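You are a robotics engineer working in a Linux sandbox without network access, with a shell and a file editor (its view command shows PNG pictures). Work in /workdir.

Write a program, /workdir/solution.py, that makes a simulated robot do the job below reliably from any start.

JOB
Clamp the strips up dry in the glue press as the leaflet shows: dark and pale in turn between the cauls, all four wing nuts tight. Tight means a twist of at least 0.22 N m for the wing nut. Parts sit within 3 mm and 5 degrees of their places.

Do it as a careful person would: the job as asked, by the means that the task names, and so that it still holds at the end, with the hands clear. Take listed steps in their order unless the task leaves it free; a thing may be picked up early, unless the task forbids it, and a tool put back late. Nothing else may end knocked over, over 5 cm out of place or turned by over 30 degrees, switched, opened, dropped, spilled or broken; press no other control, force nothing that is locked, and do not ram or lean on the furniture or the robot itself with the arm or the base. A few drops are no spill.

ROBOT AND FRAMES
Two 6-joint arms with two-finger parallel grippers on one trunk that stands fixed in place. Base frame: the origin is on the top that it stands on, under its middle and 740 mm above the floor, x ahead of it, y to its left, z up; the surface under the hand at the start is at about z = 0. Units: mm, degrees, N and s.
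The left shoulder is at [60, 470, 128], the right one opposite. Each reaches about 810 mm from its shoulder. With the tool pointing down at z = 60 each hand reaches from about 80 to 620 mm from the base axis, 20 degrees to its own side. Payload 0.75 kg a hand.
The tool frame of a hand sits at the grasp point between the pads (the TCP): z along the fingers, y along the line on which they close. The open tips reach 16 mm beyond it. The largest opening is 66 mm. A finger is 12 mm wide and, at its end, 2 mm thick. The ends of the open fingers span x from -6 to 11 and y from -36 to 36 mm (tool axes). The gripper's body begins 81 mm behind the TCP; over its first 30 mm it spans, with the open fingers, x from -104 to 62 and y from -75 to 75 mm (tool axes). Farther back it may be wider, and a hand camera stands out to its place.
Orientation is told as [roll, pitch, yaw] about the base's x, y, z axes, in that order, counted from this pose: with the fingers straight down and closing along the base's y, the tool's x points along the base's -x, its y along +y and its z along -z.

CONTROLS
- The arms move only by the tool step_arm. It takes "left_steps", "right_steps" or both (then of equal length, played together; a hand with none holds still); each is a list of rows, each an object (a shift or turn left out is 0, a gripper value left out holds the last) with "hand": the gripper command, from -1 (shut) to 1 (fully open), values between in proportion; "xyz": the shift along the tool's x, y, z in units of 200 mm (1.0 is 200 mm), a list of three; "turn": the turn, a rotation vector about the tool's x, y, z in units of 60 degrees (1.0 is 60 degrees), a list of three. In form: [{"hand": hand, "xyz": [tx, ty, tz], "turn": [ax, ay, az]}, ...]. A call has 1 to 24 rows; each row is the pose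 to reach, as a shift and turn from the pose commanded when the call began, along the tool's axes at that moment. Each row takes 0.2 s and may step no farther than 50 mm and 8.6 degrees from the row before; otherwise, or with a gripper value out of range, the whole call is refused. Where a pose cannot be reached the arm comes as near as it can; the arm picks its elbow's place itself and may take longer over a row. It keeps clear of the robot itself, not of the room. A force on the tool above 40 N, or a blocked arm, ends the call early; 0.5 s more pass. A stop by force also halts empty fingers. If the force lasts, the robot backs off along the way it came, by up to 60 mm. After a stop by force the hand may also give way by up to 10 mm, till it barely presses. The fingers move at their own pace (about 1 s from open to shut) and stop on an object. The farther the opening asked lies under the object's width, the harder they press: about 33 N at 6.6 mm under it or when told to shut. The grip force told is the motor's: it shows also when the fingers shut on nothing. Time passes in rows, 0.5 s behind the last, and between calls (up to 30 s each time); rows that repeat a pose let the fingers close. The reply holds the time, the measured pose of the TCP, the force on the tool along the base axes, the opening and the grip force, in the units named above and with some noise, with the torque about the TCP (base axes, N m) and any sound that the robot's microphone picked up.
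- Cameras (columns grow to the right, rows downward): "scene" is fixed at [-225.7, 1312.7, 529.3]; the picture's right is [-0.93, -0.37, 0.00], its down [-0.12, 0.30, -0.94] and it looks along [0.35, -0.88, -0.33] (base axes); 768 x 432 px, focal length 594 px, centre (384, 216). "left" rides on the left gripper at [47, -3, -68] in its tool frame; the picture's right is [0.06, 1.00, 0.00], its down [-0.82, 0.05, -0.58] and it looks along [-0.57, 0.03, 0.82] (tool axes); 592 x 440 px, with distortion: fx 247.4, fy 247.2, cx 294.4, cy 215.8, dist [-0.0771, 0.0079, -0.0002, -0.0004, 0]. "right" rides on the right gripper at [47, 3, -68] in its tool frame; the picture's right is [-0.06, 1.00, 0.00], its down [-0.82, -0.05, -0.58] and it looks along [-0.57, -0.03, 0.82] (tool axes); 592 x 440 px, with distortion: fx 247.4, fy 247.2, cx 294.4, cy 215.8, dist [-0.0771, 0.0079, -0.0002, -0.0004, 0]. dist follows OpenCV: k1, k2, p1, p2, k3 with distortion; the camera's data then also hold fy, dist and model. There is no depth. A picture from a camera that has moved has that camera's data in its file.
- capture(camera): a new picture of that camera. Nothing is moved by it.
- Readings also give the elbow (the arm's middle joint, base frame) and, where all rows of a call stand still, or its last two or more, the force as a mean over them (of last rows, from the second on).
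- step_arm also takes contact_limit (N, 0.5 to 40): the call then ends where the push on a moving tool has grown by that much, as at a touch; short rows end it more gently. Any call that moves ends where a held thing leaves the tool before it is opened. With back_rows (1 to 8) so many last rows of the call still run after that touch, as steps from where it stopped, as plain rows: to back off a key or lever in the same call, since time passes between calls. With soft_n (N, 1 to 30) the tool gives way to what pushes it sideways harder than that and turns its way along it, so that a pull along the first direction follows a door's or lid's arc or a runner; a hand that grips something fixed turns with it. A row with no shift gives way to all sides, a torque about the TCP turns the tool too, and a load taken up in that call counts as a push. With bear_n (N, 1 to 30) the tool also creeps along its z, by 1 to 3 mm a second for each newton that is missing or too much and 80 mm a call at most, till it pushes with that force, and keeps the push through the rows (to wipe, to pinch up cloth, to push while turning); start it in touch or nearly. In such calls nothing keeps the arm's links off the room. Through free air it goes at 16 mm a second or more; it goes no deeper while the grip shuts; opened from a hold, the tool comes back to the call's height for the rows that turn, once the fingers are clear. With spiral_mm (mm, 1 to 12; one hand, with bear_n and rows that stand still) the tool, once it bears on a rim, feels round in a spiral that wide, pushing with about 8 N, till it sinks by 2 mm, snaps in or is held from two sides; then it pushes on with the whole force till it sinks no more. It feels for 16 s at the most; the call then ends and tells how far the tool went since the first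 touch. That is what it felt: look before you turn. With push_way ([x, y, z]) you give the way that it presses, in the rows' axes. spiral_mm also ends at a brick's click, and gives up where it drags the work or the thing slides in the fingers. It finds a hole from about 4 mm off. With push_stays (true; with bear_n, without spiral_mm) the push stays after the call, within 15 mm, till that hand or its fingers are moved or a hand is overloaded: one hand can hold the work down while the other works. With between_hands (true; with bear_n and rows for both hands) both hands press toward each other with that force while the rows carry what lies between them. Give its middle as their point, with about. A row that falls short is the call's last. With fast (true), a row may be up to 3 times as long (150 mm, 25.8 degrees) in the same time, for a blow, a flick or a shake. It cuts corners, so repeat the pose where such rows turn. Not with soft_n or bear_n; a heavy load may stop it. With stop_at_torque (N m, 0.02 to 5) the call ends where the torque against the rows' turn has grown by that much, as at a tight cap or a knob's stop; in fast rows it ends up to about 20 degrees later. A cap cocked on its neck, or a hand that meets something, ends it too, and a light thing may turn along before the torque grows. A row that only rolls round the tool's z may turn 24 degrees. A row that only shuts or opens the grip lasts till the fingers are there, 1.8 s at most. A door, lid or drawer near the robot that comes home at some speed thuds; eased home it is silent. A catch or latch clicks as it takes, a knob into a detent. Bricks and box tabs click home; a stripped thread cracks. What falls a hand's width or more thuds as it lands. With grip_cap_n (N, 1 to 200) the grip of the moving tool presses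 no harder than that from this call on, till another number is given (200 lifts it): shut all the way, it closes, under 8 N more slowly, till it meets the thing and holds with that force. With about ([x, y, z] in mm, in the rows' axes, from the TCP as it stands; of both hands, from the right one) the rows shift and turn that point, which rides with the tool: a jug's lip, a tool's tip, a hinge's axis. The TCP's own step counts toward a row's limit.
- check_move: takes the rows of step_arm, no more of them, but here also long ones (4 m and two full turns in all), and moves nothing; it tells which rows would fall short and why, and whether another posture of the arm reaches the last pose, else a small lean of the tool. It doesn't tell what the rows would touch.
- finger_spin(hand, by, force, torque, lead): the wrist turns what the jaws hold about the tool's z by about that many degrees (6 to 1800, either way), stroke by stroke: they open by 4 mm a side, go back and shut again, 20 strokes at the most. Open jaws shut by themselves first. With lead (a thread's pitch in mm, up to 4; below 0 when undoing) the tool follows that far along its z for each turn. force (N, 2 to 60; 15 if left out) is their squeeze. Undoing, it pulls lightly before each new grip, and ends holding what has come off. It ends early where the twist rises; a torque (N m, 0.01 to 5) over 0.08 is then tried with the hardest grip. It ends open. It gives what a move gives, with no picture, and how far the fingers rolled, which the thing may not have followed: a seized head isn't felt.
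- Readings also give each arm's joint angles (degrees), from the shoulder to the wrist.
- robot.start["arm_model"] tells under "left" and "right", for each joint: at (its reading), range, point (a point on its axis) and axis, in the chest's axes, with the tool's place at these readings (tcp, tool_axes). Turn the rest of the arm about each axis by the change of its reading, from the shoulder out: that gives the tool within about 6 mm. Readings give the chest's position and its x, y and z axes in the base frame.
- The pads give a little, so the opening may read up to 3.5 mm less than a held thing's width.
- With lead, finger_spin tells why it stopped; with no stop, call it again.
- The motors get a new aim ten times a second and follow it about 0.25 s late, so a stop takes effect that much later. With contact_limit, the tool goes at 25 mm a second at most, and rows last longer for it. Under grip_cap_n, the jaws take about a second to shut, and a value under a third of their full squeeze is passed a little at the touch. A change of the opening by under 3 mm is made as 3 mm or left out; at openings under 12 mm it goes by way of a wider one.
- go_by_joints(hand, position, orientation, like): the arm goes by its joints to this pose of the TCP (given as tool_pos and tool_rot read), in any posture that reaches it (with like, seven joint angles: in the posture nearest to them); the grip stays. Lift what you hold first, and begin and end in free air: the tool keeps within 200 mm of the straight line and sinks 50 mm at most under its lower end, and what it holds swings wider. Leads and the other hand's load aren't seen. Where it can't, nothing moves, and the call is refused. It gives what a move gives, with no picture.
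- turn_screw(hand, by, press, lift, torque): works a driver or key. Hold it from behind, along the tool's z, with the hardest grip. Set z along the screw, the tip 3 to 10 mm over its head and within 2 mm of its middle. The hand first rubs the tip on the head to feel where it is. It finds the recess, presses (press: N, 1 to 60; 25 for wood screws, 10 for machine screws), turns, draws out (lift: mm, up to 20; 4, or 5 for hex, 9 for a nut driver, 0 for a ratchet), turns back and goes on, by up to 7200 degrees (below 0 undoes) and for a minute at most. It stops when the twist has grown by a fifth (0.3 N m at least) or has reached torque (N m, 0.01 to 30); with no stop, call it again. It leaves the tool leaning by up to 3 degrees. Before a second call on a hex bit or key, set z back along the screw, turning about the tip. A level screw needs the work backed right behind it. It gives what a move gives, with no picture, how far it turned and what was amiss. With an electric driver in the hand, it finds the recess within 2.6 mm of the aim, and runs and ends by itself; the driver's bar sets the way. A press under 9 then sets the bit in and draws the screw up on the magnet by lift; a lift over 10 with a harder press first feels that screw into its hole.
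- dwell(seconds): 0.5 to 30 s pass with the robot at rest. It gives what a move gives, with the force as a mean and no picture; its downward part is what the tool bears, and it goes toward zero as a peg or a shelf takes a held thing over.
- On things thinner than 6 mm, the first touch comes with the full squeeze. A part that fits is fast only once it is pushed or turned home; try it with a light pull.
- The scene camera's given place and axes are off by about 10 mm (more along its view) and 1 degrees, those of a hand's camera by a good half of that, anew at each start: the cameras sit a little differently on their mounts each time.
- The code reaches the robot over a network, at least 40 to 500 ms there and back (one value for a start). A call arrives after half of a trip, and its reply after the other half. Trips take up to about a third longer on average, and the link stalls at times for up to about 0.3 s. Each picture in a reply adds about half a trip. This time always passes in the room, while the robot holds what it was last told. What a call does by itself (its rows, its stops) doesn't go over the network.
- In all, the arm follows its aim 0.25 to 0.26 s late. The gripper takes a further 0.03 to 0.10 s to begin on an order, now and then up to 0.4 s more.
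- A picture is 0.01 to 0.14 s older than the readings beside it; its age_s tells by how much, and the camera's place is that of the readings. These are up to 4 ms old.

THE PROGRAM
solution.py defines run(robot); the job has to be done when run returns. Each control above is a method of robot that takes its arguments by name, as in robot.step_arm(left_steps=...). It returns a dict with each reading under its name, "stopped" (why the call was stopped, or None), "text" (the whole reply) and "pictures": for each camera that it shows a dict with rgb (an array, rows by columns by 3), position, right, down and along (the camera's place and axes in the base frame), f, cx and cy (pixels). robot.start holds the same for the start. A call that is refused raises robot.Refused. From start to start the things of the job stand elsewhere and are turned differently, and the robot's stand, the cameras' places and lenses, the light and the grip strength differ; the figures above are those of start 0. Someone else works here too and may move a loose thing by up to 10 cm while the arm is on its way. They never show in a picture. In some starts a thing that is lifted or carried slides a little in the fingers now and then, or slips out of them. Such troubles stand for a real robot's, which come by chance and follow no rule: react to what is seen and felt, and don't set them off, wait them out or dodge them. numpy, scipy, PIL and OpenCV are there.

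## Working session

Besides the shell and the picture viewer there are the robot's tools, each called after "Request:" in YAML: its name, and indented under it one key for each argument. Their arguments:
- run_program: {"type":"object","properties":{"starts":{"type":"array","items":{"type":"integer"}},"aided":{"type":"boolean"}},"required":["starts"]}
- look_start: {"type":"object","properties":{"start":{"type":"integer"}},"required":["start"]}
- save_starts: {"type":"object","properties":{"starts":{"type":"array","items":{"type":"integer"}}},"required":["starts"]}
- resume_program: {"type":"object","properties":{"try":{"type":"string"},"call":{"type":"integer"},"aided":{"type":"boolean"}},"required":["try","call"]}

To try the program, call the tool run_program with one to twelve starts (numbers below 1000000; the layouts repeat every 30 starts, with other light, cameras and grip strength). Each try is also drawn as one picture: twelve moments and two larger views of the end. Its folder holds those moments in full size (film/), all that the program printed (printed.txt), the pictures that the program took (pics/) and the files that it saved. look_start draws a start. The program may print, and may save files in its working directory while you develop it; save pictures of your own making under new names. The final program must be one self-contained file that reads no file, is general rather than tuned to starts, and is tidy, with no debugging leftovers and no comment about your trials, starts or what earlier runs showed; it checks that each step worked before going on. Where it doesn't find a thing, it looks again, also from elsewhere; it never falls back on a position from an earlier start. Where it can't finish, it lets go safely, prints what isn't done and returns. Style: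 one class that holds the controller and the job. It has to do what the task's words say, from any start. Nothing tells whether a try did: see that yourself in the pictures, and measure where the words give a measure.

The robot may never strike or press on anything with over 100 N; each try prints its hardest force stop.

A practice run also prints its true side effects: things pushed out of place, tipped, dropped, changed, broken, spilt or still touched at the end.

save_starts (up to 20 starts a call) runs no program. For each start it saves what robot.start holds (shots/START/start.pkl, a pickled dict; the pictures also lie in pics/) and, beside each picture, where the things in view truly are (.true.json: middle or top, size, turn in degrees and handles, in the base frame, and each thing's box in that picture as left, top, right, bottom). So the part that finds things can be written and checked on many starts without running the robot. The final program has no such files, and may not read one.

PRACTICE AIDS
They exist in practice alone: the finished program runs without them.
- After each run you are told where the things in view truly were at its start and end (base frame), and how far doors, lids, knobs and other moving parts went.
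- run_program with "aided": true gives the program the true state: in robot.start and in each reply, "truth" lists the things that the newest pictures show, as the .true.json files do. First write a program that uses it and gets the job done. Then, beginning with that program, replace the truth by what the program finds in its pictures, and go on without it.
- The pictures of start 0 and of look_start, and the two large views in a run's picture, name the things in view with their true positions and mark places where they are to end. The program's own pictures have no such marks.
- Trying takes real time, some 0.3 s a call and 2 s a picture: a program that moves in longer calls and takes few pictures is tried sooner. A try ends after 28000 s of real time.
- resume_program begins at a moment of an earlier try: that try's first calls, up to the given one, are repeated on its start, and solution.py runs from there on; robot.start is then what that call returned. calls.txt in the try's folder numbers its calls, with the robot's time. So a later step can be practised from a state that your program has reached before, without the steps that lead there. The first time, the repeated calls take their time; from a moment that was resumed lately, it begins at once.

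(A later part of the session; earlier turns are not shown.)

```bash
cd /workdir; cat src/p1_geometry.py src/p2_shapes.py
```

```text
"""Clamp dark and pale strips up dry in the glue press.

The arms read their own place poorly, so the hand cameras do the measuring: the
edges of known shapes are fitted to each picture, and one Kalman filter holds the
errors of both arms and the poses of all parts.  Lengths are in mm, angles in
degrees, poses are 4 x 4 matrices, and a twist is a shift followed by a turn.
"""
import itertools
import math
from types import SimpleNamespace

import cv2
import numpy as np
from scipy.ndimage import gaussian_filter1d
from scipy.spatial import ConvexHull
from scipy.spatial.transform import Rotation

RAD = math.pi / 180
UP = np.array([0.0, 0.0, 1.0])


class Trouble(Exception):
    """A step did not work; the message says which."""


class Record(SimpleNamespace):
    """Plain data that is compared by identity."""

    __eq__, __ne__, __hash__ = object.__eq__, object.__ne__, object.__hash__


# ---------------------------------------------------------------- geometry

def frame(position=(0, 0, 0), turn=(0, 0, 0)):
    pose = np.eye(4)
    pose[:3, :3] = cv2.Rodrigues(np.asarray(turn, float) * RAD)[0]
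    pose[:3, 3] = position
    return pose


def turned(x=0, y=0, z=0):
    return frame(turn=(x, y, z))


def shifted(pose, shift):
    pose = pose.copy()
    pose[:3, 3] += shift
    return pose


def twisted(pose, twist, pivot):
    """The pose turned about a point and shifted, all in its parent's frame."""
    return frame(pivot + twist[:3], twist[3:]) @ shifted(pose, -pivot)


def inverse(pose):
    result = np.eye(4)
    result[:3, :3] = pose[:3, :3].T
    result[:3, 3] = -pose[:3, 3] @ pose[:3, :3]
    return result


def apply(pose, points):
    return np.asarray(points, float) @ pose[:3, :3].T + pose[:3, 3]


def turn_between(start, end):
    return Rotation.from_matrix(end[:3, :3] @ start[:3, :3].T).as_rotvec(degrees=True)


def blend(start, end, share):
    twist = np.r_[end[:3, 3] - start[:3, 3], turn_between(start, end)]
    return twisted(start, share * twist, start[:3, 3])


def size(vector):
    return float(np.linalg.norm(vector))


def unit(vector):
    return np.asarray(vector, float) / size(vector)


def heading(vector):
    return math.atan2(vector[1], vector[0]) / RAD


def lean(pose):
    """How far the z axis of a pose is from the vertical."""
    return math.acos(min(1.0, abs(pose[2, 2]))) / RAD


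def lever(axes, origin, centre):
    """Matrix that restates a twist about origin, along axes, as one about centre."""
    matrix = np.zeros((6, 6))
    matrix[:3, :3] = matrix[3:, 3:] = axes
    matrix[:3, 3:] = np.cross(axes.T, centre - origin).T * RAD
    return matrix


def project(view, points):
    """Pixels of base-frame points; those out of the lens's field go far outside."""
    local = apply(inverse(view.camera), points)
    depth = np.maximum(local[..., 2], 1.0)
    x, y = np.clip(local[..., 0] / depth, -3, 3), np.clip(local[..., 1] / depth, -3, 3)
    r = x * x + y * y
    k1, k2, p1, p2, k3 = view.distortion
    gain = 1 + r * (k1 + r * (k2 + r * k3))
    u = x * gain + 2 * p1 * x * y + p2 * (r + 2 * x * x)
    v = y * gain + 2 * p2 * x * y + p1 * (r + 2 * y * y)
    pixels = np.stack([u, v], -1) * view.focal + view.centre
    pixels[local[..., 2] < 10] = -1e3
    return pixels


def in_picture(view, pixels, border=5):
    return ((pixels > border) & (pixels < np.array(view.rgb.shape[1::-1]) - 1 - border)).all(-1)


def sample(image, pixels):
    pixels = pixels.astype(np.float32)
    return cv2.remap(image, pixels[..., 0], pixels[..., 1], cv2.INTER_LINEAR,
                     borderMode=cv2.BORDER_REPLICATE)


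# -------------------------------------------------------------------- arms

UPPER_ARM, FOREARM, HAND_LENGTH = (60.0, 0.0, 300.0), 300.0, 200.0
REACH = 603.0
JOINT_LOW = np.array([-120, -100, 12, -120, 12, -170])
JOINT_HIGH = np.array([120, 67, 170, 120, 122, 170])
TOOL_DOWN = turned(y=180)
FLANGE = frame((HAND_LENGTH, 0, 0), (0, 90, 0))
PINCH = np.array([4.0, 0.0, 12.0])
FINGERTIP = 15.5
OPEN = 66.0


def joint_frames(side, q):
    """Frames of the six joints and of the tool, seen from the shoulder."""
    links = [turned(z=-side * q[0]), turned(y=q[1]), frame(UPPER_ARM, (0, q[2] - 90, 0)),
             frame((FOREARM, 0, 0), (-side * q[3], 0, 0)), turned(y=q[4]),
             turned(x=-side * q[5]), FLANGE]
    return list(itertools.accumulate(links, np.matmul))


def joint_twists(side, frames, centre):
    """Twist about centre that one degree of each joint gives, one to a column."""
    axes = np.array([sign * pose[:3, axis] for pose, axis, sign in
                     zip(frames, (2, 1, 1, 0, 1, 0), (-side, 1, 1, -side, 1, -side))])
    origins = np.array([pose[:3, 3] for pose in frames[:6]])
    return np.hstack([np.cross(axes, centre - origins) * RAD, axes]).T


def joint_angles(side, tool):
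    """Elbow-up joint angles for a tool pose seen from the shoulder, and the stretch."""
    x, y, z = tool[:3, 3] - HAND_LENGTH * tool[:3, 2]
    upper, crank = size(UPPER_ARM), math.atan2(UPPER_ARM[0], UPPER_ARM[2])
    stretch = math.sqrt(x * x + y * y + z * z)
    bend = math.acos(max(-1, min(1, (stretch ** 2 - upper ** 2 - FOREARM ** 2) / (2 * upper * FOREARM))))
    swing = math.atan2(y, x)
    shoulder = (math.atan2(math.hypot(x, y), z) - crank
                - math.atan2(FOREARM * math.sin(bend), upper + FOREARM * math.cos(bend)))
    forearm = turned(z=swing / RAD) @ turned(y=(shoulder + bend + crank) / RAD - 90)
    wrist = forearm[:3, :3].T @ tool[:3, :3] @ FLANGE[:3, :3].T
    q = [-side * swing, shoulder, bend + crank, -side * math.atan2(wrist[1, 0], -wrist[2, 0]),
         math.acos(max(-1, min(1, wrist[0, 0]))), -side * math.atan2(wrist[0, 1], wrist[0, 2])]
    return np.array(q) / RAD, stretch


def joint_lag(side, q):
    """How far each joint sags under the arm's weight, and how far friction holds it back."""
    frames = joint_frames(side, q)
    masses = ((frames[2][:3, 3], 0.8), (frames[3][:3, 3], 0.5), (apply(frames[6], (-15, 0, -110)), 0.9))
    torque = np.zeros(6)
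    for (point, mass), carried_by in zip(masses, (2, 3, 6)):
        torque[:carried_by] -= joint_twists(side, frames, point)[2, :carried_by] / RAD * mass * 9.81e-3
    sag = torque * (0, 0.11, 0.2, 0.5, 0.6, 0)
    friction = np.abs(torque) * (0, 0.07, 0.1, 0, 0.1, 0) + (0.2, 0.06, 0.08, 0.13, 0.08, 0.3)
    return sag, friction


def hand_pose(position, facing=0, tilt=0):
    """Tool pose with the camera looking toward facing and the fingers tilted that way."""
    return frame(position, (0, 0, facing)) @ turned(y=-tilt) @ TOOL_DOWN


# ------------------------------------------------------------------ shapes
# An edge is a row of samples: point, tangent, the way to its darker side, weight.

def line(start, end, darker=(0, 0, 0), weight=1.0):
    start, end = np.array(start, float), np.array(end, float)
    length, tangent = size(end - start), unit(end - start)
    trim = min(1.5, length / 4)
    along = np.linspace(trim, length - trim, int(length) + 1)[:, None]
    return np.hstack([start + along * tangent, np.tile(np.r_[tangent, darker, weight], (len(along), 1))])


def ring(centre, radius, darker=0, weight=1.0):
    """A level circle; darker is 1 for its outside, -1 for its inside, 0 if unknown."""
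    angles = np.linspace(0, 2 * math.pi, int(radius * 8), endpoint=False)
    out = np.c_[np.cos(angles), np.sin(angles), 0 * angles]
    return np.c_[centre + radius * out, np.cross(UP, out), darker * out, np.full(len(out), weight)]


def outline(length, width, z):
    a, b = length / 2, width / 2
    return ([line((-a, s * b, z), (a, s * b, z), (0, s, 0)) for s in (1, -1)]
            + [line((s * a, -b, z), (s * a, b, z), (s, 0, 0), max(1, a / b / 2)) for s in (1, -1)])


def box(xs, ys, zs):
    return np.array(list(itertools.product(xs, ys, zs)), float)


def post(x, y, radius, zs):
    return np.array([(x + radius * math.cos(a), y + radius * math.sin(a), z)
                     for a in np.arange(12) * math.pi / 6 for z in zs])


def make_shape(solids, edges=(), rounds=(), spacing=5.0):
    """Convex solids given by their corners, sharp edges, and upright cylinders (x, y, r, z0, z1)."""
    hulls, cloud = [ConvexHull(corners) for corners in solids], []
    for hull in hulls:
        for a, b, c in hull.points[hull.simplices]:
            steps = np.linspace(0, 1, int(max(size(b - a), size(c - a), size(c - b)) / spacing) + 2)
            s, t = (grid.reshape(-1, 1) for grid in np.meshgrid(steps, steps))
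            cloud.append((a + s * (b - a) + t * (c - a))[(s + t)[:, 0] < 1.001])
    cloud, corners = np.vstack(cloud), np.vstack(solids)
    cloud = cloud[np.unique(np.round(cloud / (0.7 * spacing)), axis=0, return_index=True)[1]]
    centre = (corners.min(0) + corners.max(0)) / 2
    return Record(planes=[np.unique(np.round(hull.equations, 4), axis=0) for hull in hulls],
                  bounds=[(hull.min_bound, hull.max_bound) for hull in hulls],
                  corners=corners, cloud=np.vstack([cloud, corners]), centre=centre,
                  radius=np.linalg.norm(corners - centre, axis=1).max(),
                  edges=np.vstack([np.zeros((0, 10)), *edges]), rounds=rounds)


def plank_shape(length, width, thickness, hole_at, hole):
    half = thickness / 2
    holes = [ring((s * hole_at, 0, half), hole, -1, 3) for s in (1, -1)]
    shape = make_shape([box((-length / 2, length / 2), (-width / 2, width / 2), (-half, half))],
                       outline(length, width, half) + holes)
    shape.width, shape.thickness = width, thickness
    shape.keys = np.array([(hole_at, 0, -half), (-hole_at, 0, -half)])
    return shape


def nut_shape():
    wing = [(8, 11), (14.5, 22.5), (19.5, 23), (23, 19.5), (23, 11.5), (12, 3), (9, 2.5)]
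    solids = [post(0, 0, 9, (0, 11))]
    edges = [ring((0, 0, z), radius, darker) for z in (0, 11) for radius, darker in ((9, 0), (4, -1))]
    for s in (1, -1):
        solids.append(np.array([(s * r, y, z) for r, z in wing for y in (2, -2)]))
        edges += [line((s * a[0], y, a[1]), (s * b[0], y, b[1])) for y in (2, -2) for a, b in zip(wing, wing[1:])]
    shape = make_shape(solids, edges, [(0, 0, 9, 0, 11)], 3.0)
    shape.keys = np.zeros((1, 3))
    return shape


def pin_shape():
    ends = np.vstack([post(0, 0, 3.4, (-51, 51)), post(0, 0, 5, (-45, 45))])
    shape = make_shape([ends], [ring((0, 0, -51), 3.5, 1, 3), ring((0, 0, 51), 3.5, 0, 2)], [(0, 0, 5, -44, 44)], 3.0)
    shape.keys = np.array([(0, 0, -51.0)])
    return shape


def washer_shape():
    shape = make_shape([post(0, 0, 14, (-1.5, 1.5))],
                       [ring((0, 0, 1.5), 14, 1), ring((0, 0, 1.5), 4.3, -1, 2)], spacing=3.0)
    shape.keys = np.array([(0, 0, -1.5)])
    return shape


def finger_shape():
    """The finger on the tool's +y side, with the face of its tip at y = 0."""
    tip, knuckle = box((-1.3, 8.5), (0, 1.8), [FINGERTIP]), box((-22.2, 20.2), (5.7, 26.2), [-42])
    return make_shape([np.vstack([tip, knuckle]), np.vstack([knuckle, box((-33, 33), (2, 28), (-58, -84))])])


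PRESS_TOP, STUD_TOP, RACK_TOP, HOLE_DEPTH = 28.0, 141.5, 18.0, 22.0
PIN_TOP, STACK_TOP = 108.5, 112.0
STUDS = [(x, y) for y in (64, -64) for x in (-42, 42)]
PIN_HOLES = [(0, 88), (0, -88)]
RACK_ROW = (93, 31, -31, -93)

PRESS = make_shape(
    [box((-62, 62), (-125, 125), (0, PRESS_TOP))] + [post(x, y, 4, (PRESS_TOP, STUD_TOP)) for x, y in STUDS],
    outline(124, 250, PRESS_TOP) + [ring((x, y, PRESS_TOP), 5.5, -1, 3) for x, y in PIN_HOLES]
    + [ring((x, y, PRESS_TOP), 4, -1, 3) for x in (48, -48) for y in (110, -110)],
    [(x, y, 4, PRESS_TOP + 3, STUD_TOP - 2) for x, y in STUDS])
RACK = make_shape([box((-50, 50), (-160, 160), (0, RACK_TOP)), box((-33, -23), (-112, 112), (RACK_TOP, 26))],
                  outline(100, 320, RACK_TOP))
LEAFLET = make_shape([np.vstack([box((58, 230), (-230, 230), [0]), box((195, 230), (-230, 230), [270])])],
                     spacing=8.0)
MAST = make_shape([post(0, 0, 60, (0, 60)), np.vstack([post(0, 0, 35, [60]), post(-100, 0, 35, [500])])],
                  spacing=10.0)
ARM_FOOT = make_shape([post(0, 0, 115, (0, 22)), post(0, 0, 75, (22, 170))], spacing=10.0)
PALM = make_shape([box((-41, 26), (-78, 78), (-120, -82)), box((-24, 24), (-52, 52), (-84, -66)),
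                   box((-38, 38), (-38, 38), (-235, -120)), box((-124, -40), (-23, 23), (-148, -94)),
                   box((43, 61), (-11, 11), (-88, -66))], spacing=10.0)
FINGER = finger_shape()
STRIP, CAUL = plank_shape(210, 44, 10, 88, 5.5), plank_shape(210, 44, 12, 88, 5.5)
BATTEN = plank_shape(116, 28, 16, 42, 5)
PIN, WASHER, NUT = pin_shape(), washer_shape(), nut_shape()


def finger_outline(width):
    """The edges of both fingers that stand out against a bright wall, in the tool frame."""
    edges = []
    for s in (1, -1):
        for start, end, darker in (((-3.31, 0.41, 10), (-19.68, 5.01, -35), (0, 1, 0)),
                                   ((9.65, 4.1, 10), (14.74, 14.74, -15), (0, -1, -1))):
            ends = (np.array([start, end]) + (0, width / 2, 0)) * (1, s, 1)
            edges.append(line(*ends, unit(darker) * (1, s, 1)))
    return Record(planes=[], edges=np.vstack(edges), rounds=(), centre=np.zeros(3), radius=60.0)


def hand_parts(width):
    """The hand's solids as (pose in the tool frame, shape)."""
    finger = frame((0, width / 2, 0))
    return [(finger, FINGER), (np.diag([1, -1, 1, 1]) @ finger, FINGER), (np.eye(4), PALM)]


def limbs(rounds, eye):
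    """The outlines that upright cylinders show to an eye."""
    edges = []
    for x, y, radius, low, high in rounds:
        distance = size(eye[:2] - (x, y))
        for s in (1, -1) if distance > 1.5 * radius else ():
            angle = heading(eye[:2] - (x, y)) * RAD + s * math.acos(radius / distance)
            at = (x + radius * math.cos(angle), y + radius * math.sin(angle))
            edges.append(line((*at, low), (*at, high)))
    return edges


def crossing(planes, eye, points, grow):
    """Where sight lines (0 at the eye, 1 at the point) enter and leave a solid; inf if they miss."""
    slope = (points - eye) @ planes[:, :3].T
    at = (grow - planes[:, :3] @ eye - planes[:, 3]) / np.where(np.abs(slope) < 1e-9, 1e-9, slope)
    enter, leave = np.where(slope < 0, at, -1e9).max(1), np.where(slope >= 0, at, 1e9).min(1)
    hit = (enter < leave) & (leave > 0)
    return np.where(hit, enter, np.inf), np.where(hit, leave, np.inf)


def visible(eye, points, bodies):
    """Which points are neither hidden by a body nor seen close past its outline."""
    seen = np.ones(len(points), bool)
    lengths = np.linalg.norm(points - eye, axis=1)
    for pose, shape in bodies:
        offset = apply(pose, shape.centre) - eye
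        along = np.clip((points - eye) @ offset / lengths, 0, lengths)
        near = np.flatnonzero(seen & (offset @ offset - along * (2 * (points - eye) @ offset / lengths - along)
                                      < (shape.radius + 2) ** 2))
        local_eye, local = apply(inverse(pose), eye), apply(inverse(pose), points[near])
        for planes in shape.planes if len(near) else ():
            seen[near] &= (((1 - crossing(planes, local_eye, local, -0.3)[0]) * lengths[near] < 0.5)
                           & (crossing(planes, local_eye, local, 1.5)[1] > 1))
    return seen


def gap_to(cloud, parts, most=30.0):
    """The least distance from a cloud of points to solids given as (pose, shape)."""
    gap = most
    for pose, shape in parts:
        offsets = cloud - apply(pose, shape.centre)
        local = apply(inverse(pose), cloud[np.einsum("ij,ij->i", offsets, offsets) < (shape.radius + most) ** 2])
        for planes, (low, high) in zip(shape.planes, shape.bounds):
            margin = max(gap, 0)
            near = local[((local > low - margin) & (local < high + margin)).all(1)]
            if len(near):
                gap = min(gap, (near @ planes[:, :3].T + planes[:, 3]).max(1).min())
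    return gap
```

```bash
cd /workdir; cat src/p3_state.py src/p4_vision.py
```

```text
# --------------------------------------------------------------------- job
# Spreads are standard deviations of a twist.

SLACK = np.array([0.4, 0.4, 0.4, 0.08, 0.08, 0.08])
GRAIN = np.array([0.06, 0.06, 0.06, 0.03, 0.03, 0.03])
SLIPS = ((1.5, 0.3, 1.5, 1, 3, 1), (6, 0.5, 6, 2, 15, 2))
SEEN, SURE = 0.45, 0.62
HOVER = 45.0
PLANKS = {"green caul": (CAUL, 2), "dark strip": (STRIP, 3), "pale strip": (STRIP, 3), "cross batten": (BATTEN, 2)}
LAYERS = ["green caul"] + ["dark strip", "pale strip"] * 3 + ["green caul"]


def flat(shift, turn):
    """Spread of a thing that lies on a known level."""
    return np.array([shift, shift, 0.1, 0.03, 0.03, turn])


def make_grip(point, facing, tilt, width, opening, cost=0.0, play=0.0, about=np.eye(4)):
    """A tool pose in a thing's frame that pinches point; it may be raised by play to clear the table."""
    tool = about @ hand_pose((0, 0, 0), facing, tilt)
    return Record(tool=shifted(tool, point - apply(tool, PINCH)), width=width, opening=opening, play=play,
                  cost=cost)


def make_goal(pose, rise, spare=0.0, cost=0.0):
    return Record(pose=pose, rise=rise, spare=spare, cost=cost)


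def plank_grips(shape):
    return [make_grip((along, 0, low - shape.thickness / 2), facing, tilt, shape.width, shape.width + spare,
                      (tilt / 25) ** 2 + abs(along) / 15 + (11 - spare) / 4 + (low - 4) / 3, 6)
            for facing in (0, 180) for tilt in range(-30, 41, 5) for along in (0, -18, 18) for spare in (11, 6)
            for low in ((4, 12) if shape.thickness > 14 else (4,))]


def touch_grips(shape):
    """Both fingertips on a plank's upper face, to slide it."""
    return [make_grip((0, 0, shape.thickness / 2 + FINGERTIP - PINCH[2]), facing, tilt, 0, 40, (tilt / 25) ** 2)
            for facing in (90, 270) for tilt in range(-30, 41, 10)]


def pin_grips():
    return [make_grip((0, 0, end * 31), facing, tilt, 10, 26, (tilt / 30) ** 2, 3.5, turned(x=90 - 90 * end))
            for end in (1, -1) for facing in range(0, 360, 15) for tilt in (0, 10, 20, 30, 40, 50)]


def washer_grips():
    return [make_grip((0, 0, 0), facing, tilt, 28, 38, (tilt / 25) ** 2, 4.5)
            for facing in range(0, 360, 15) for tilt in range(0, 36, 5)]


class GluePress:
    """Controls both arms and does the job."""

    def __init__(self, robot):
        self.robot = robot
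        self.random = np.random.default_rng(0)
        self.cov = np.zeros((0, 0))
        self.blocks, self.things, self.views = [], [], []
        self.press = self.rack = None
        self.arms = [self.new_arm("left", 1), self.new_arm("right", -1)]

    # ------------------------------------------------------------ estimate

    def new_block(self, pose, spread, **more):
        """Six more unknowns for the filter: a pose in its parent's frame."""
        block = Record(slot=slice(len(self.cov), len(self.cov) + 6), **more)
        self.cov = np.pad(self.cov, (0, 6))
        self.blocks.append(block)
        self.assume(block, pose, spread)
        return block

    def assume(self, block, pose, spread, pivot=(0, 0, 0)):
        """Start a block afresh; its twists turn about the pivot, given in its own frame."""
        block.pose, block.pivot = pose, np.array(pivot, float)
        self.cov[block.slot] = self.cov[:, block.slot] = 0
        self.doubt(block, spread)

    def doubt(self, block, spread):
        self.cov[block.slot, block.slot] += np.diag(np.square(spread))

    def new_thing(self, name, shape, pose, spread):
        thing = self.new_block(pose, spread, name=name, shape=shape, holder=None, placed=False)
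        self.things.append(thing)
        return thing

    def new_arm(self, name, side):
        start = self.robot.start
        read = self.read_tool(start, name)
        arm = Record(name=name, side=side, shoulder=frame((60, side * 470, 128)), offset=np.zeros(6),
                     width=start[name + "_width"], asked=OPEN, at_work=True, wall=590.0,
                     way=np.ones(6), trim=np.zeros((2, 6)),
                     told_mount=inverse(read) @ self.read_camera(start["pictures"][name]))
        arm.q = self.read_joints(arm, read)
        arm.joints = self.new_block(None, np.zeros(6))
        arm.base, arm.mount = self.new_block(arm.shoulder, GRAIN), self.new_block(arm.told_mount, GRAIN)
        arm.slack = self.new_block(np.eye(4), SLACK)
        self.doubt_arm(arm)
        # The hand starts out commanded level, and sags below that.
        arm.command = self.read_joints(arm, hand_pose(read[:3, 3] + 7.8 * UP, start[name + "_tool_rot"][2]))
        return arm

    def doubt_arm(self, arm):
        self.assume(arm.joints, None, (1.5, 1.5, 1.5, 3, 3, 3))
        self.assume(arm.base, arm.base.pose, (5, 5, 4, 0.4, 0.4, 0))
        self.assume(arm.mount, arm.mount.pose, (5, 5, 7, 0.5, 0.5, 0.5))

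    @staticmethod
    def read_tool(reply, name):
        roll, pitch, yaw = reply[name + "_tool_rot"]
        return frame(reply[name + "_tool_pos"], (0, 0, yaw)) @ turned(y=pitch) @ turned(x=roll) @ TOOL_DOWN

    @staticmethod
    def read_camera(picture):
        axes = np.array([picture["right"], picture["down"], picture["along"]], float).T
        return frame(picture["position"], Rotation.from_matrix(axes).as_rotvec(degrees=True))

    @staticmethod
    def read_joints(arm, read):
        return joint_angles(arm.side, inverse(arm.shoulder) @ read)[0]

    def note_joints(self, arm, q):
        """Take new joint readings; what the arm model leaves unexplained fades with the way gone."""
        keep = math.exp(-np.abs(q - arm.q).max() / 15)
        arm.q, arm.slack.pose = q, blend(np.eye(4), arm.slack.pose, keep)
        self.cov[arm.slack.slot] *= keep
        self.cov[:, arm.slack.slot] *= keep
        self.doubt(arm.slack, SLACK * math.sqrt(1 - keep ** 2))

    def tool(self, arm, q=None):
        """Where the tool truly is at these joint readings."""
        q = arm.q if q is None else q
        return arm.base.pose @ joint_frames(arm.side, q + arm.offset)[-1] @ arm.slack.pose

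    def where(self, thing):
        return self.tool(thing.holder) @ thing.pose if thing.holder else thing.pose

    def held(self, arm):
        return next((thing for thing in self.things if thing.holder is arm), None)

    def influence(self, block, arm, centre):
        """How the filter's unknowns twist a block (riding on an arm, or not) about centre."""
        matrix, parent = np.zeros((6, len(self.cov))), np.eye(4)
        if arm:
            frames = [arm.base.pose @ pose for pose in joint_frames(arm.side, arm.q + arm.offset)]
            parent = frames[-1] @ arm.slack.pose
            matrix[:, arm.joints.slot] = joint_twists(arm.side, frames, centre)
            matrix[:, arm.base.slot] = lever(np.eye(3), arm.base.pose[:3, 3], centre)
            matrix[:, arm.slack.slot] = lever(frames[-1][:3, :3], parent[:3, 3], centre)
        if block.slot:
            matrix[:, block.slot] = lever(parent[:3, :3], apply(parent @ block.pose, block.pivot), centre)
        return matrix

    def trial(self, view, thing):
        """Fit a thing to the arm's present view, within what the filter allows."""
        arm, pose = view.arm, self.where(thing)
        view.camera = self.tool(arm) @ arm.mount.pose
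        pivot = apply(pose, thing.pivot)
        effect = self.influence(thing, thing.holder, pivot) - self.influence(arm.mount, arm, pivot)
        before = effect @ self.cov @ effect.T + np.diag(GRAIN ** 2)
        return Record(**vars(self.fit([view], thing, pose, pivot, before)), effect=effect, before=before)

    def learn(self, view, fit):
        gain = np.linalg.solve(fit.before, fit.effect @ self.cov).T
        change = gain @ fit.twist
        self.cov -= gain @ (fit.before - fit.cov) @ gain.T
        self.cov = (self.cov + self.cov.T) / 2
        for block in self.blocks:
            if block.pose is not None:
                block.pose = twisted(block.pose, change[block.slot], apply(block.pose, block.pivot))
        for arm in self.arms:
            arm.offset = arm.offset + change[arm.joints.slot]
        view.camera = self.tool(view.arm) @ view.arm.mount.pose

    def measure(self, view, thing, least=SEEN, shifts=()):
        """Learn from a thing in a view if it matches; it may have moved by one of the shifts (spreads)."""
        cov, options = self.cov, []
        for rank, spread in enumerate([np.zeros(6), *shifts]):
            self.cov = cov.copy()
            self.doubt(thing, spread) if rank else None
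            fit = self.trial(view, thing)
            options.append((fit.match - 0.05 * rank, fit, self.cov))
        _, fit, self.cov = max(options, key=lambda option: option[0])
        if fit.match < least:
            self.cov = cov
            return None
        self.learn(view, fit)
        return fit

    # -------------------------------------------------------------- vision

    def snap(self, arm):
        picture = self.robot.capture(camera=arm.name)["pictures"][arm.name]
        self.note_joints(arm, self.read_joints(arm, self.read_camera(picture) @ inverse(arm.told_mount)))
        other = self.other(arm)
        return Record(arm=arm, q=arm.q, width=arm.width, rgb=np.asarray(picture["rgb"])[..., :3].astype(np.uint8),
                      focal=np.array([picture["f"], picture.get("fy", picture["f"])]),
                      centre=np.array([picture["cx"], picture["cy"]]), distortion=picture.get("dist", [0] * 5),
                      camera=self.tool(arm) @ arm.mount.pose,
                      other_hand=[(self.tool(other) @ pose, shape) for pose, shape in hand_parts(other.width)])

    def look(self, arm):
        """Take a picture, and place the camera by the press and the rack."""
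        view = self.snap(arm)
        for fixture in (self.press, self.rack):
            self.measure(view, fixture)
        return view

    def in_the_way(self, view, but=None):
        """Everything known that can hide something in a view."""
        tool = view.camera @ inverse(view.arm.mount.pose)
        return ([(tool @ pose, shape) for pose, shape in hand_parts(view.width)[:2]] + view.other_hand
                + [(self.where(thing), thing.shape) for thing in self.things if thing is not but])

    def marks(self, view, thing, pose, pivot, spacing=3.0):
        """Evenly spaced points on the edges that a thing at this pose would show in a view."""
        eye = view.camera[:3, 3]
        edges = np.vstack([thing.shape.edges, *limbs(thing.shape.rounds, apply(inverse(pose), eye))])
        pixels = project(view, apply(pose, edges[:, :3]))
        way = np.minimum(np.linalg.norm(np.diff(pixels, axis=0, prepend=0), axis=1), spacing).cumsum()
        keep = np.unique(way // spacing, return_index=True)[1]
        keep = keep[in_picture(view, pixels[keep])]
        own = [(pose, thing.shape)] if thing.slot is None else self.in_the_way(view, thing) + [(pose, thing.shape)]
        keep = keep[visible(eye, apply(pose, edges[keep, :3]), own)]
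        edges, pixels, points = edges[keep], pixels[keep], apply(pose, edges[keep, :3])
        slopes = np.stack([project(view, points + 0.01 * axis) - pixels for axis in np.eye(3)], -1) / 0.01
        tangents, darker = (np.einsum("nij,nj->ni", slopes, edges[:, k:k + 3] @ pose[:3, :3].T) for k in (3, 6))
        normals = tangents[:, ::-1] * (-1, 1) / (np.linalg.norm(tangents, axis=1, keepdims=True) + 1e-9)
        polarity = np.sign((normals * darker).sum(1))
        if thing.slot and (thing.holder or thing.placed):
            polarity = polarity * (edges[:, 9] > 2.5)
        pull = np.einsum("ni,nij->nj", normals, slopes)
        return Record(view=view, points=points, pixels=pixels, normals=normals, polarity=polarity,
                      weights=edges[:, 9], jacobian=np.c_[pull, np.cross(points - pivot, pull) * RAD])

    @staticmethod
    def probe(marks, reach):
        """The four strongest edges across each mark: their offsets in pixels, and strengths."""
        steps = np.arange(-reach - 3, reach + 3.01, 0.5)
        across = marks.pixels[:, None] + steps[:, None] * marks.normals[:, None]
        along = (marks.normals[:, ::-1] * (-1, 1))[:, None]
        light = cv2.LUT(marks.view.rgb, (np.arange(256, dtype=np.float32) / 255) ** 2.2)
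        profile = sum(sample(light, across + k * along) for k in (-1, 0, 1)) / 3
        slope = 2 * gaussian_filter1d(profile, 1.6, axis=1, order=1)
        steep = np.sqrt((slope ** 2).mean(2))
        before, middle, after = steep[:, :-2], steep[:, 1:-1], steep[:, 2:]
        peaks = ((middle > before) & (middle >= after) & (np.abs(steps[1:-1]) <= reach)
                 & (slope.mean(2)[:, 1:-1] * marks.polarity[:, None] <= 0.2 * middle))
        contrast = peaks * middle * 116 / (profile[:, 1:-1].mean(2) + 0.005) ** 0.545
        offsets = steps[1:-1] + np.clip((before - after) / 4 / np.minimum(before - 2 * middle + after, -1e-6), -0.3, 0.3)
        best = np.argsort(-contrast, 1)[:, :4]
        return np.take_along_axis(offsets, best, 1), np.clip((np.take_along_axis(contrast, best, 1) - 1.5) / 6, 0, 1)

    def edge_map(self, view, blur):
        """Blurred edge directions of a view, with and without their sense; the fingers are left out."""
        smooth = cv2.GaussianBlur(view.rgb.astype(np.float32), (0, 0), 1.0)
        gx, gy = cv2.Sobel(smooth, -1, 1, 0, scale=1 / 8), cv2.Sobel(smooth, -1, 0, 1, scale=1 / 8)
        power = (gx * gx + gy * gy).mean(2, keepdims=True) + 9
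        field = np.dstack([gx.mean(2), gy.mean(2), (gx * gx - gy * gy).mean(2), 2 * (gx * gy).mean(2)])
        field[..., :2] *= np.sqrt(power - 8.99)
        return cv2.GaussianBlur(field / power, (0, 0), blur) * math.hypot(1, blur / 1.5)

    def hunt(self, all_marks, pivot, cov, doubt):
        """Random search, within a covariance, for the twist that lays the marks on edges."""
        values, vectors = np.linalg.eigh(cov)
        root, best = vectors * np.sqrt(np.maximum(values, 0)), np.zeros(6)
        for scale, count in ((1.2, 2000), (0.4, 700), (0.12, 500)):
            draws = np.vstack([best, best + scale * self.random.standard_normal((count, 6))])
            twists = draws @ root.T
            turns = Rotation.from_rotvec(twists[:, 3:], degrees=True).as_matrix()
            score, total = 0, 0
            for marks in all_marks:
                points = (marks.points - pivot) @ turns.transpose(0, 2, 1) + (pivot + twists[:, :3])[:, None]
                pixels = project(marks.view, points)
                field = sample(self.edge_map(marks.view, max(0.7, doubt * scale / 6)), pixels)
                (nx, ny), signed = marks.normals.T, marks.polarity != 0
                wanted = np.c_[-marks.normals * marks.polarity[:, None], nx * nx - ny * ny, 2 * nx * ny]
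                wanted *= (marks.weights * np.where(signed, 0.5, 1))[:, None]
                score = score + np.einsum("dnk,nk,dn->d", field, wanted, in_picture(marks.view, pixels))
                total += marks.weights.sum()
            best = draws[np.argmax(score / total - 0.004 * (draws ** 2).sum(1))]
        return root @ best

    def fit(self, views, thing, pose, pivot, cov):
        """The twist about pivot that lays a thing's edges on those in the views, and how well it does."""
        def marks_at(twist, spacing=3.0):
            found = (self.marks(view, thing, twisted(pose, twist, pivot), pivot + twist[:3], spacing) for view in views)
            found = [marks for marks in found if len(marks.points)]
            return found if sum(len(marks.points) for marks in found) * spacing >= 30 else []

        fit = Record(twist=np.zeros(6), cov=cov, match=0.0, count=0, pose=pose)
        all_marks = marks_at(fit.twist)
        if not all_marks:
            return fit
        jacobian = np.vstack([marks.jacobian for marks in all_marks])
        doubt = math.sqrt(np.percentile(((jacobian @ cov) * jacobian).sum(1), 80))
        if doubt > 2.5:
            fit.twist = self.hunt(marks_at(fit.twist, 3.0 + len(jacobian) / 60) or all_marks, pivot, cov, doubt)
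        for reach, widths in ((6, (2.5, 2.5, 1.5, 1.5)), (3, (1.0, 1.0, 0.7, 0.7, 0.7))):
            all_marks, start = marks_at(fit.twist), fit.twist
            if not all_marks:
                return fit
            jacobian = np.vstack([marks.jacobian for marks in all_marks])
            offsets, strengths = map(np.vstack, zip(*(self.probe(marks, reach) for marks in all_marks)))
            for width in widths:
                misses = (jacobian @ (fit.twist - start))[:, None] - offsets
                shares = strengths * np.exp(-0.5 * (misses / width) ** 2)
                found = shares.sum(1)
                matches = found / (found + 0.15) * strengths.max(1)
                weights = matches / width ** 2 / (1 + len(found) / 100)
                information = (jacobian.T * weights) @ jacobian
                push = jacobian.T @ (weights * (shares * misses).sum(1) / (found + 1e-9))
                fit.cov = cov @ np.linalg.inv(np.eye(6) + information @ cov)
                fit.twist = fit.cov @ (information @ fit.twist - push)
        fit.match = float(np.average(matches, weights=np.concatenate([marks.weights for marks in all_marks])))
        fit.count, fit.pose = len(matches), twisted(pose, fit.twist, pivot)
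        return fit

    def scan(self, views, shape, level, centre, span, yaws, count, least=0.12, step=2.5):
        """Likely poses of a flat shape whose edges lie at a level, best first, from a map seen from above."""
        edges = shape.edges[::max(1, len(shape.edges) // 120)]
        rim = int(np.linalg.norm(edges[:, :2], axis=1).max() / step) + 2
        xs, ys = (centre[k] + step * np.arange(-int(span[k] / step) - rim, int(span[k] / step) + rim + 1) for k in (0, 1))
        grid = np.stack(np.broadcast_arrays(xs[:, None], ys, level), -1)
        field, cover = np.zeros((len(xs), len(ys), 2), np.float32), 0.2
        for view in views:
            pixels, coarse = project(view, grid), grid[::3, ::3]
            seen = visible(view.camera[:3, 3], coarse.reshape(-1, 3), self.in_the_way(view))
            seen = cv2.resize(seen.reshape(coarse.shape[:2]).astype(np.uint8), grid.shape[1::-1])
            seen = cv2.erode(seen * in_picture(view, pixels), np.ones((5, 5)))
            weight = seen * ((view.camera[2, 3] - level) / np.linalg.norm(grid - view.camera[:3, 3], axis=2)) ** 2
            grey = cv2.GaussianBlur(sample(view.rgb.astype(np.float32).mean(2), pixels), (0, 0), 1.0)
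            slope = np.dstack([cv2.Sobel(grey, -1, 0, 1, scale=1 / 8), cv2.Sobel(grey, -1, 1, 0, scale=1 / 8)])
            field += slope * (weight / (np.linalg.norm(slope, axis=2) + 3))[..., None]
            cover = cover + weight
        field = cv2.split((field / cover[..., None]).astype(np.float32))
        scores = []
        for yaw in yaws:
            kernel, turn = np.zeros((2, 2 * rim + 1, 2 * rim + 1), np.float32), turned(z=yaw)
            cells = np.round(apply(turn, edges[:, :3])[:, :2] / step).astype(int) + rim
            for k in (0, 1):
                np.add.at(kernel[k], tuple(cells.T), -apply(turn, edges[:, 6:9])[:, k] * edges[:, 9] / edges[:, 9].sum())
            scores.append(sum(cv2.filter2D(field[k], -1, kernel[k]) for k in (0, 1))[rim:-rim, rim:-rim])
        score, best_yaw, poses = np.max(scores, 0), np.argmax(scores, 0), []
        while len(poses) < count and score.max() > least:
            i, j = np.unravel_index(score.argmax(), score.shape)
            poses.append(frame((xs[i + rim], ys[j + rim], level - shape.edges[0, 2]), (0, 0, yaws[best_yaw[i, j]])))
            cv2.circle(score, (int(j), int(i)), int(14 / step), 0, -1)
        return poses

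    def confirm(self, views, thing, pose, spread):
        """Refine a likely pose in the views that show it best."""
        shown = [len(self.marks(view, thing, pose, pose[:3, 3]).points) for view in views]
        best = [views[k] for k in np.argsort(shown)[::-1][:3]]
        fit = self.fit(best, thing, pose, pose[:3, 3], np.diag(np.square(spread)))
        fit.views = best
        return fit

    def colour(self, views, thing, pose):
        """The median colour of a plank's upper face."""
        high = thing.shape.corners.max(0)
        points = apply(pose, box(np.linspace(-0.6, 0.6, 13) * high[0], np.linspace(-0.6, 0.6, 5) * high[1], high[2:]))
        colours = []
        for view in views:
            pixels = project(view, points)
            seen = in_picture(view, pixels) & visible(view.camera[:3, 3], points, self.in_the_way(view, thing))
            colours += list(sample(view.rgb, pixels[None])[0][seen])
        return np.median(colours, 0) if len(colours) > 5 else None
```

```bash
cd /workdir; cat src/p5_motion.py src/p6_plan.py
```

```text
    # -------------------------------------------------------------- motion

    def other(self, arm):
        return self.arms[arm is self.arms[0]]

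    @staticmethod
    def solve(arm, tool):
        """Joint readings at which the tool truly is at a pose (None if out of reach), and the stretch."""
        q, stretch = joint_angles(arm.side, inverse(arm.base.pose) @ tool @ inverse(arm.slack.pose))
        q = q - arm.offset
        return q if stretch < REACH and (q > JOINT_LOW).all() and (q < JOINT_HIGH).all() else None, stretch

    def joints_for(self, arm, tool):
        q = self.solve(arm, tool)[0]
        if q is None:
            raise Trouble("a pose is out of reach")
        return q

    def strain(self, arm, tool):
        """How awkward a pose is for an arm; infinite if it leaves no reserve."""
        q, stretch = self.solve(arm, tool)
        if q is None or stretch > REACH - 4 or min((q - JOINT_LOW).min(), (JOINT_HIGH - q).min()) < 5:
            return math.inf
        return (max(0, stretch - 560) / 22) ** 2 + (q[3] / 50) ** 2 + (q[5] / 130) ** 2

    def send(self, arm, commands, width=None, **options):
        """Play commanded joint angles, one set to a row; return why that stopped early, if it did."""
        for first in range(0, len(commands), 24):
            start, rows = inverse(joint_frames(arm.side, arm.command)[-1]), []
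            for q in commands[first:first + 24]:
                step = start @ joint_frames(arm.side, q)[-1]
                rows.append({"xyz": (step[:3, 3] / 200).tolist(), "turn": (turn_between(np.eye(4), step) / 60).tolist()})
            if width is not None:
                arm.asked, rows[0]["hand"] = width, 2 * min(width, OPEN) / OPEN - 1
            reply = self.robot.step_arm(**{arm.name + "_steps": rows}, **options)
            arm.command, arm.width, arm.reply = q, reply[arm.name + "_width"], reply
            self.note_joints(arm, self.read_joints(arm, self.read_tool(reply, arm.name)))
            if reply["stopped"]:
                arm.command, arm.trim = arm.q, np.zeros((2, 6))
                return reply["stopped"]
        return None

    @staticmethod
    def lead(arm, q):
        """How far the command has to be ahead of the joints, going the way they last went."""
        sag, friction = joint_lag(arm.side, q)
        return arm.way * friction - sag + np.where(arm.way > 0, *arm.trim)

    @staticmethod
    def paced(arm, commands, speed):
        """Rows along a string of commands that start and end gently; speed is in mm a row."""
        commands = np.array(commands)
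        poses = [joint_frames(arm.side, q)[-1] for q in commands]
        effort = np.cumsum([0] + [max(size(b[:3, 3] - a[:3, 3]), 5.4 * size(turn_between(a, b)), 1e-3) / speed
                                  for a, b in zip(poses, poses[1:])])
        for count in itertools.count(2):
            steps = np.minimum(1, np.minimum(np.arange(1, count + 1) / 2, np.arange(count, 0, -1) / 3))
            if steps.sum() >= effort[-1]:
                at = steps.cumsum() / steps.sum() * effort[-1]
                return list(np.array([np.interp(at, effort, joint) for joint in commands.T]).T)

    def follow(self, arm, legs, speed, width=None, free=True):
        """Take the joints through strings of readings; in free air, learn the lead from the result."""
        rows, last = [arm.command], arm.q
        for leg in legs:
            commands = [rows[-1]]
            for q in leg:
                arm.way, last = np.where(np.abs(q - last) > 0.05, np.sign(q - last), arm.way), q
                commands.append(q + self.lead(arm, q))
            rows += self.paced(arm, commands, speed)
        stopped = self.send(arm, rows[1:] + rows[-1:] * 2, width)
        if stopped:
            raise Trouble(f"the {arm.name} arm was stopped: {stopped}")
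        if free:
            share = np.where([arm.way > 0, arm.way < 0], 0.6, 0.25)
            arm.trim = np.clip(arm.trim + share * (last - arm.q), -1.5, 1.5)

    def straight(self, arm, start, end, spacing=10.0):
        count = int(max(size(end[:3, 3] - start[:3, 3]), 3 * size(turn_between(start, end))) / spacing) + 1
        return [self.joints_for(arm, blend(start, end, k / count)) for k in range(1, count + 1)]

    def glide(self, arm, tool, speed=15, width=None, free=True):
        """Move in a straight line."""
        self.follow(arm, [self.straight(arm, self.tool(arm), tool)], speed, width, free)

    def settle(self, arm, tool, tolerance, points=(PINCH,), tries=5):
        """Correct the pose till the given points of the hand are where they should be; height counts less."""
        for attempt in range(tries + 1):
            miss = max(size(each * (1, 1, 0.5)) for each in apply(self.tool(arm), points) - apply(tool, points))
            if miss < tolerance or attempt == tries:
                return miss
            self.follow(arm, [[self.joints_for(arm, tool)]], 15)

    def set_fingers(self, arm, width):
        self.send(arm, [arm.command], width)

    def travel(self, arm, goal, width=None):
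        """Go to a pose by a way that is clear of everything known."""
        if self.other(arm).at_work:
            self.park(self.other(arm))
        self.move_clear(arm, goal, width)
        arm.at_work = True

    def move_clear(self, arm, goal, width=None):
        if width is not None and width < arm.width - 3:
            self.set_fingers(arm, width)
        legs = self.route(arm, goal, max(arm.width, width or 0))
        arm.trim *= 0.5
        self.follow(arm, legs, 30 if self.held(arm) else 40, width)

    def park(self, arm):
        self.move_clear(arm, hand_pose((320, arm.side * 460, 280)))
        arm.at_work = False

    # ------------------------------------------------------------ planning

    def obstacles(self, arm=None, but=None):
        """Points on everything that an arm has to keep off."""
        bodies = [(self.where(thing), thing.shape) for thing in self.things if thing is not but and not thing.holder]
        bodies += [(frame((60, y, 0)), ARM_FOOT) for y in (470, -470)] + [(np.eye(4), MAST)]
        if self.press:
            bodies.append((self.rack.pose if self.rack else shifted(self.press.pose, (190, 0, 0)), LEAFLET))
        if arm:
            other = self.other(arm)
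            bodies += [(self.tool(other) @ pose, shape) for pose, shape in hand_parts(other.width)]
        return np.vstack([apply(pose, shape.cloud) for pose, shape in bodies])

    def room(self, cloud, tool, width, load=None):
        """Clearance of the hand, and of what it holds, from a cloud, the table and the side walls."""
        parts = [(tool @ pose, shape) for pose, shape in hand_parts(width) + ([(load.pose, load.shape)] if load else [])]
        corners = np.vstack([apply(pose, shape.corners) for pose, shape in parts])
        floor, walls = corners[:, 2].min(), [arm.wall - (arm.side * corners[:, 1]).max() for arm in self.arms]
        return min(gap_to(cloud, parts), max(floor, min(3 * floor, 6)), *walls)

    def within_reach(self, arm, tool):
        """The pose drawn toward the shoulder till the arm reaches it with ease."""
        inward = unit((arm.base.pose[:3, 3] - apply(tool, (0, 0, -HAND_LENGTH))) * (1, 1, 0))
        for distance in range(0, 300, 5):
            if self.solve(arm, shifted(tool, distance * inward))[1] < REACH - 5:
                return shifted(tool, distance * inward)
        return tool

    def route(self, arm, goal, width):
        """Legs that lead to a pose: away from the start, across, and in to the goal."""
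        cloud, load, start = self.obstacles(arm), self.held(arm), self.tool(arm)
        ends = [(pose[:3, 3], self.room(cloud, pose, width, load)) for pose in (start, goal)]

        def clear(leg, limits, widening):
            for tool in (self.tool(arm, leg[k]) for k in self.random.permutation(len(leg))):
                needed = min(20, *(gap - 1.5 + widening * size(tool[:3, 3] - at) for at, gap in limits))
                if self.room(cloud, tool, width, load) < needed:
                    return False
            return True

        def ways_out(pose):
            yield 0, [self.joints_for(arm, pose)]
            ways = [(UP, 0), (-pose[:3, 2], 5)] + [(unit(turned(z=a)[:3, 0] + 2 * UP), 60) for a in range(0, 360, 90)]
            for (way, extra), distance in itertools.product(ways, (30, 60, 100, 150, 210)):
                try:
                    top = self.within_reach(arm, shifted(pose, distance * way))
                    yield distance + extra, [self.joints_for(arm, pose)] + self.straight(arm, pose, top)
                except Trouble:
                    continue

        outs, ins, checked = list(ways_out(start)), list(ways_out(goal)), {}
        for (_, out), (_, back) in sorted(itertools.product(outs, ins), key=lambda pair: pair[0][0] + pair[1][0]):
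            for leg, end in zip((out, back), ends):
                if id(leg) not in checked:
                    checked[id(leg)] = clear(leg[1:], [end], 0)
            if checked[id(out)] and checked[id(back)]:
                swing = np.abs(back[-1] - out[-1]) @ (9, 8, 7, 3, 4, 2)
                across = list(np.linspace(out[-1], back[-1], int(swing / 18) + 2)[1:])
                if clear(across, ends, 0.15):
                    return [leg for leg in (out[1:], across, back[-2::-1]) if leg]
        raise Trouble("no clear way for the arm")

    def viewpoint(self, arm, target, distance, facing, slant, clearance=25):
        """The free pose nearest to the one asked from which the camera has target just ahead of the fingers."""
        cloud, options = self.obstacles(arm), []
        for swing, tip, back in itertools.product(range(-180, 180, 15), range(-10, 41, 10), (1, 1.25, 1.6)):
            tool = hand_pose((0, 0, 0), facing + swing, slant + tip - 12)
            ray = apply(tool @ turned(y=-12), UP)
            tool = shifted(tool, target - back * distance * ray - apply(tool, arm.mount.pose[:3, 3]))
            if slant + tip <= 65:
                options.append(((swing / 30) ** 2 + (tip / 12) ** 2 + 8 * (back - 1) + self.strain(arm, tool) / 2, tool))
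        for cost, tool in sorted(options, key=lambda option: option[0]):
            if cost < math.inf and self.room(cloud, tool, OPEN, self.held(arm)) >= clearance:
                return cost, tool
        return math.inf, None

    def peek(self, arm, target, distance, swing=0, slant=15, facing=None):
        """Go and look at a point; swing turns the camera from the arm's own direction."""
        target = np.array(target, float)
        if facing is None:
            facing = heading(target - arm.shoulder[:3, 3]) + arm.side * swing
        tool = self.viewpoint(arm, target, distance, facing, slant)[1]
        if tool is None:
            raise Trouble("no place to look from")
        self.travel(arm, tool, None if self.held(arm) else OPEN)
        return self.look(arm) if self.rack else self.snap(arm)

    def nearest_arm(self, point):
        return min(self.arms, key=lambda arm: size(point[:2] - arm.shoulder[:2, 3]) - 40 * arm.at_work)

    def level(self, point):
        """Height of the bare surface under a point."""
        for fixture, half, top in ((self.press, (62, 125), PRESS_TOP), (self.rack, (50, 160), RACK_TOP)):
            if (np.abs(apply(inverse(fixture.pose), point)[:2]) < half).all():
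                return top
        return 0.0

    def plan(self, thing, grips, goals, arms=None):
        """The easiest arm, grip and goal for moving a thing, or None.

        A goal has the thing's pose, how far above it the thing comes in (rise), how far
        above it the thing may be let go (spare), and a cost.
        """
        def room_above(tool, opening, heights):
            near, gap = cloud[np.abs(cloud[:, 1] - tool[1, 3]) < 230], math.inf
            for height in heights:
                gap = gap if gap < 1.2 else min(gap, self.room(near, shifted(tool, height * UP), opening))
            return gap

        cloud, level, options = self.obstacles(but=thing), self.level(thing.pose[:3, 3]), []
        for grip in grips:
            tool = thing.pose @ grip.tool
            lift = level + 1.6 - apply(tool, box((-1.3, 8.5), (-grip.opening / 2, grip.opening / 2), [FINGERTIP]))[:, 2].min()
            if tool[2, 2] > -0.5 or lift > grip.play:
                continue
            tool = shifted(tool, max(lift, 0) * UP)
            for arm in arms or self.arms:
                pick = Record(arm=arm, grip=inverse(thing.pose) @ tool, width=grip.width, opening=grip.opening, gap=None)
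                cost = grip.cost + (self.strain(arm, tool) + self.strain(arm, shifted(tool, HOVER * UP))) / 2
                for goal in goals if cost < math.inf else ():
                    end = goal.pose @ pick.grip
                    if end[2, 2] < -0.5:
                        strain = (self.strain(arm, end) + self.strain(arm, shifted(end, goal.rise * UP))) / 2
                        options.append((cost + strain + goal.cost + 0.3 * self.other(arm).at_work, pick, goal))
        best = None
        for cost, pick, goal in sorted(options, key=lambda option: option[0]):
            if cost >= (best.cost if best else math.inf):
                break
            if pick.gap is None:
                pick.gap = room_above(thing.pose @ pick.grip, pick.opening, (0, 12, 28, HOVER))
            for fall in np.arange(0, goal.spare + 1, 4) if pick.gap > 1.2 else ():
                gap = room_above(goal.pose @ pick.grip, pick.opening, np.linspace(fall, goal.rise, 4))
                total = cost + fall / 10 + max(0, 5 - pick.gap) + max(0, 6 - gap) / 2
                if gap > 1.2 and total < (best.cost if best else math.inf):
                    best = Record(**vars(pick), thing=thing, goal=goal, fall=fall, cost=total)
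                if gap > 6:
                    break
        return best
```

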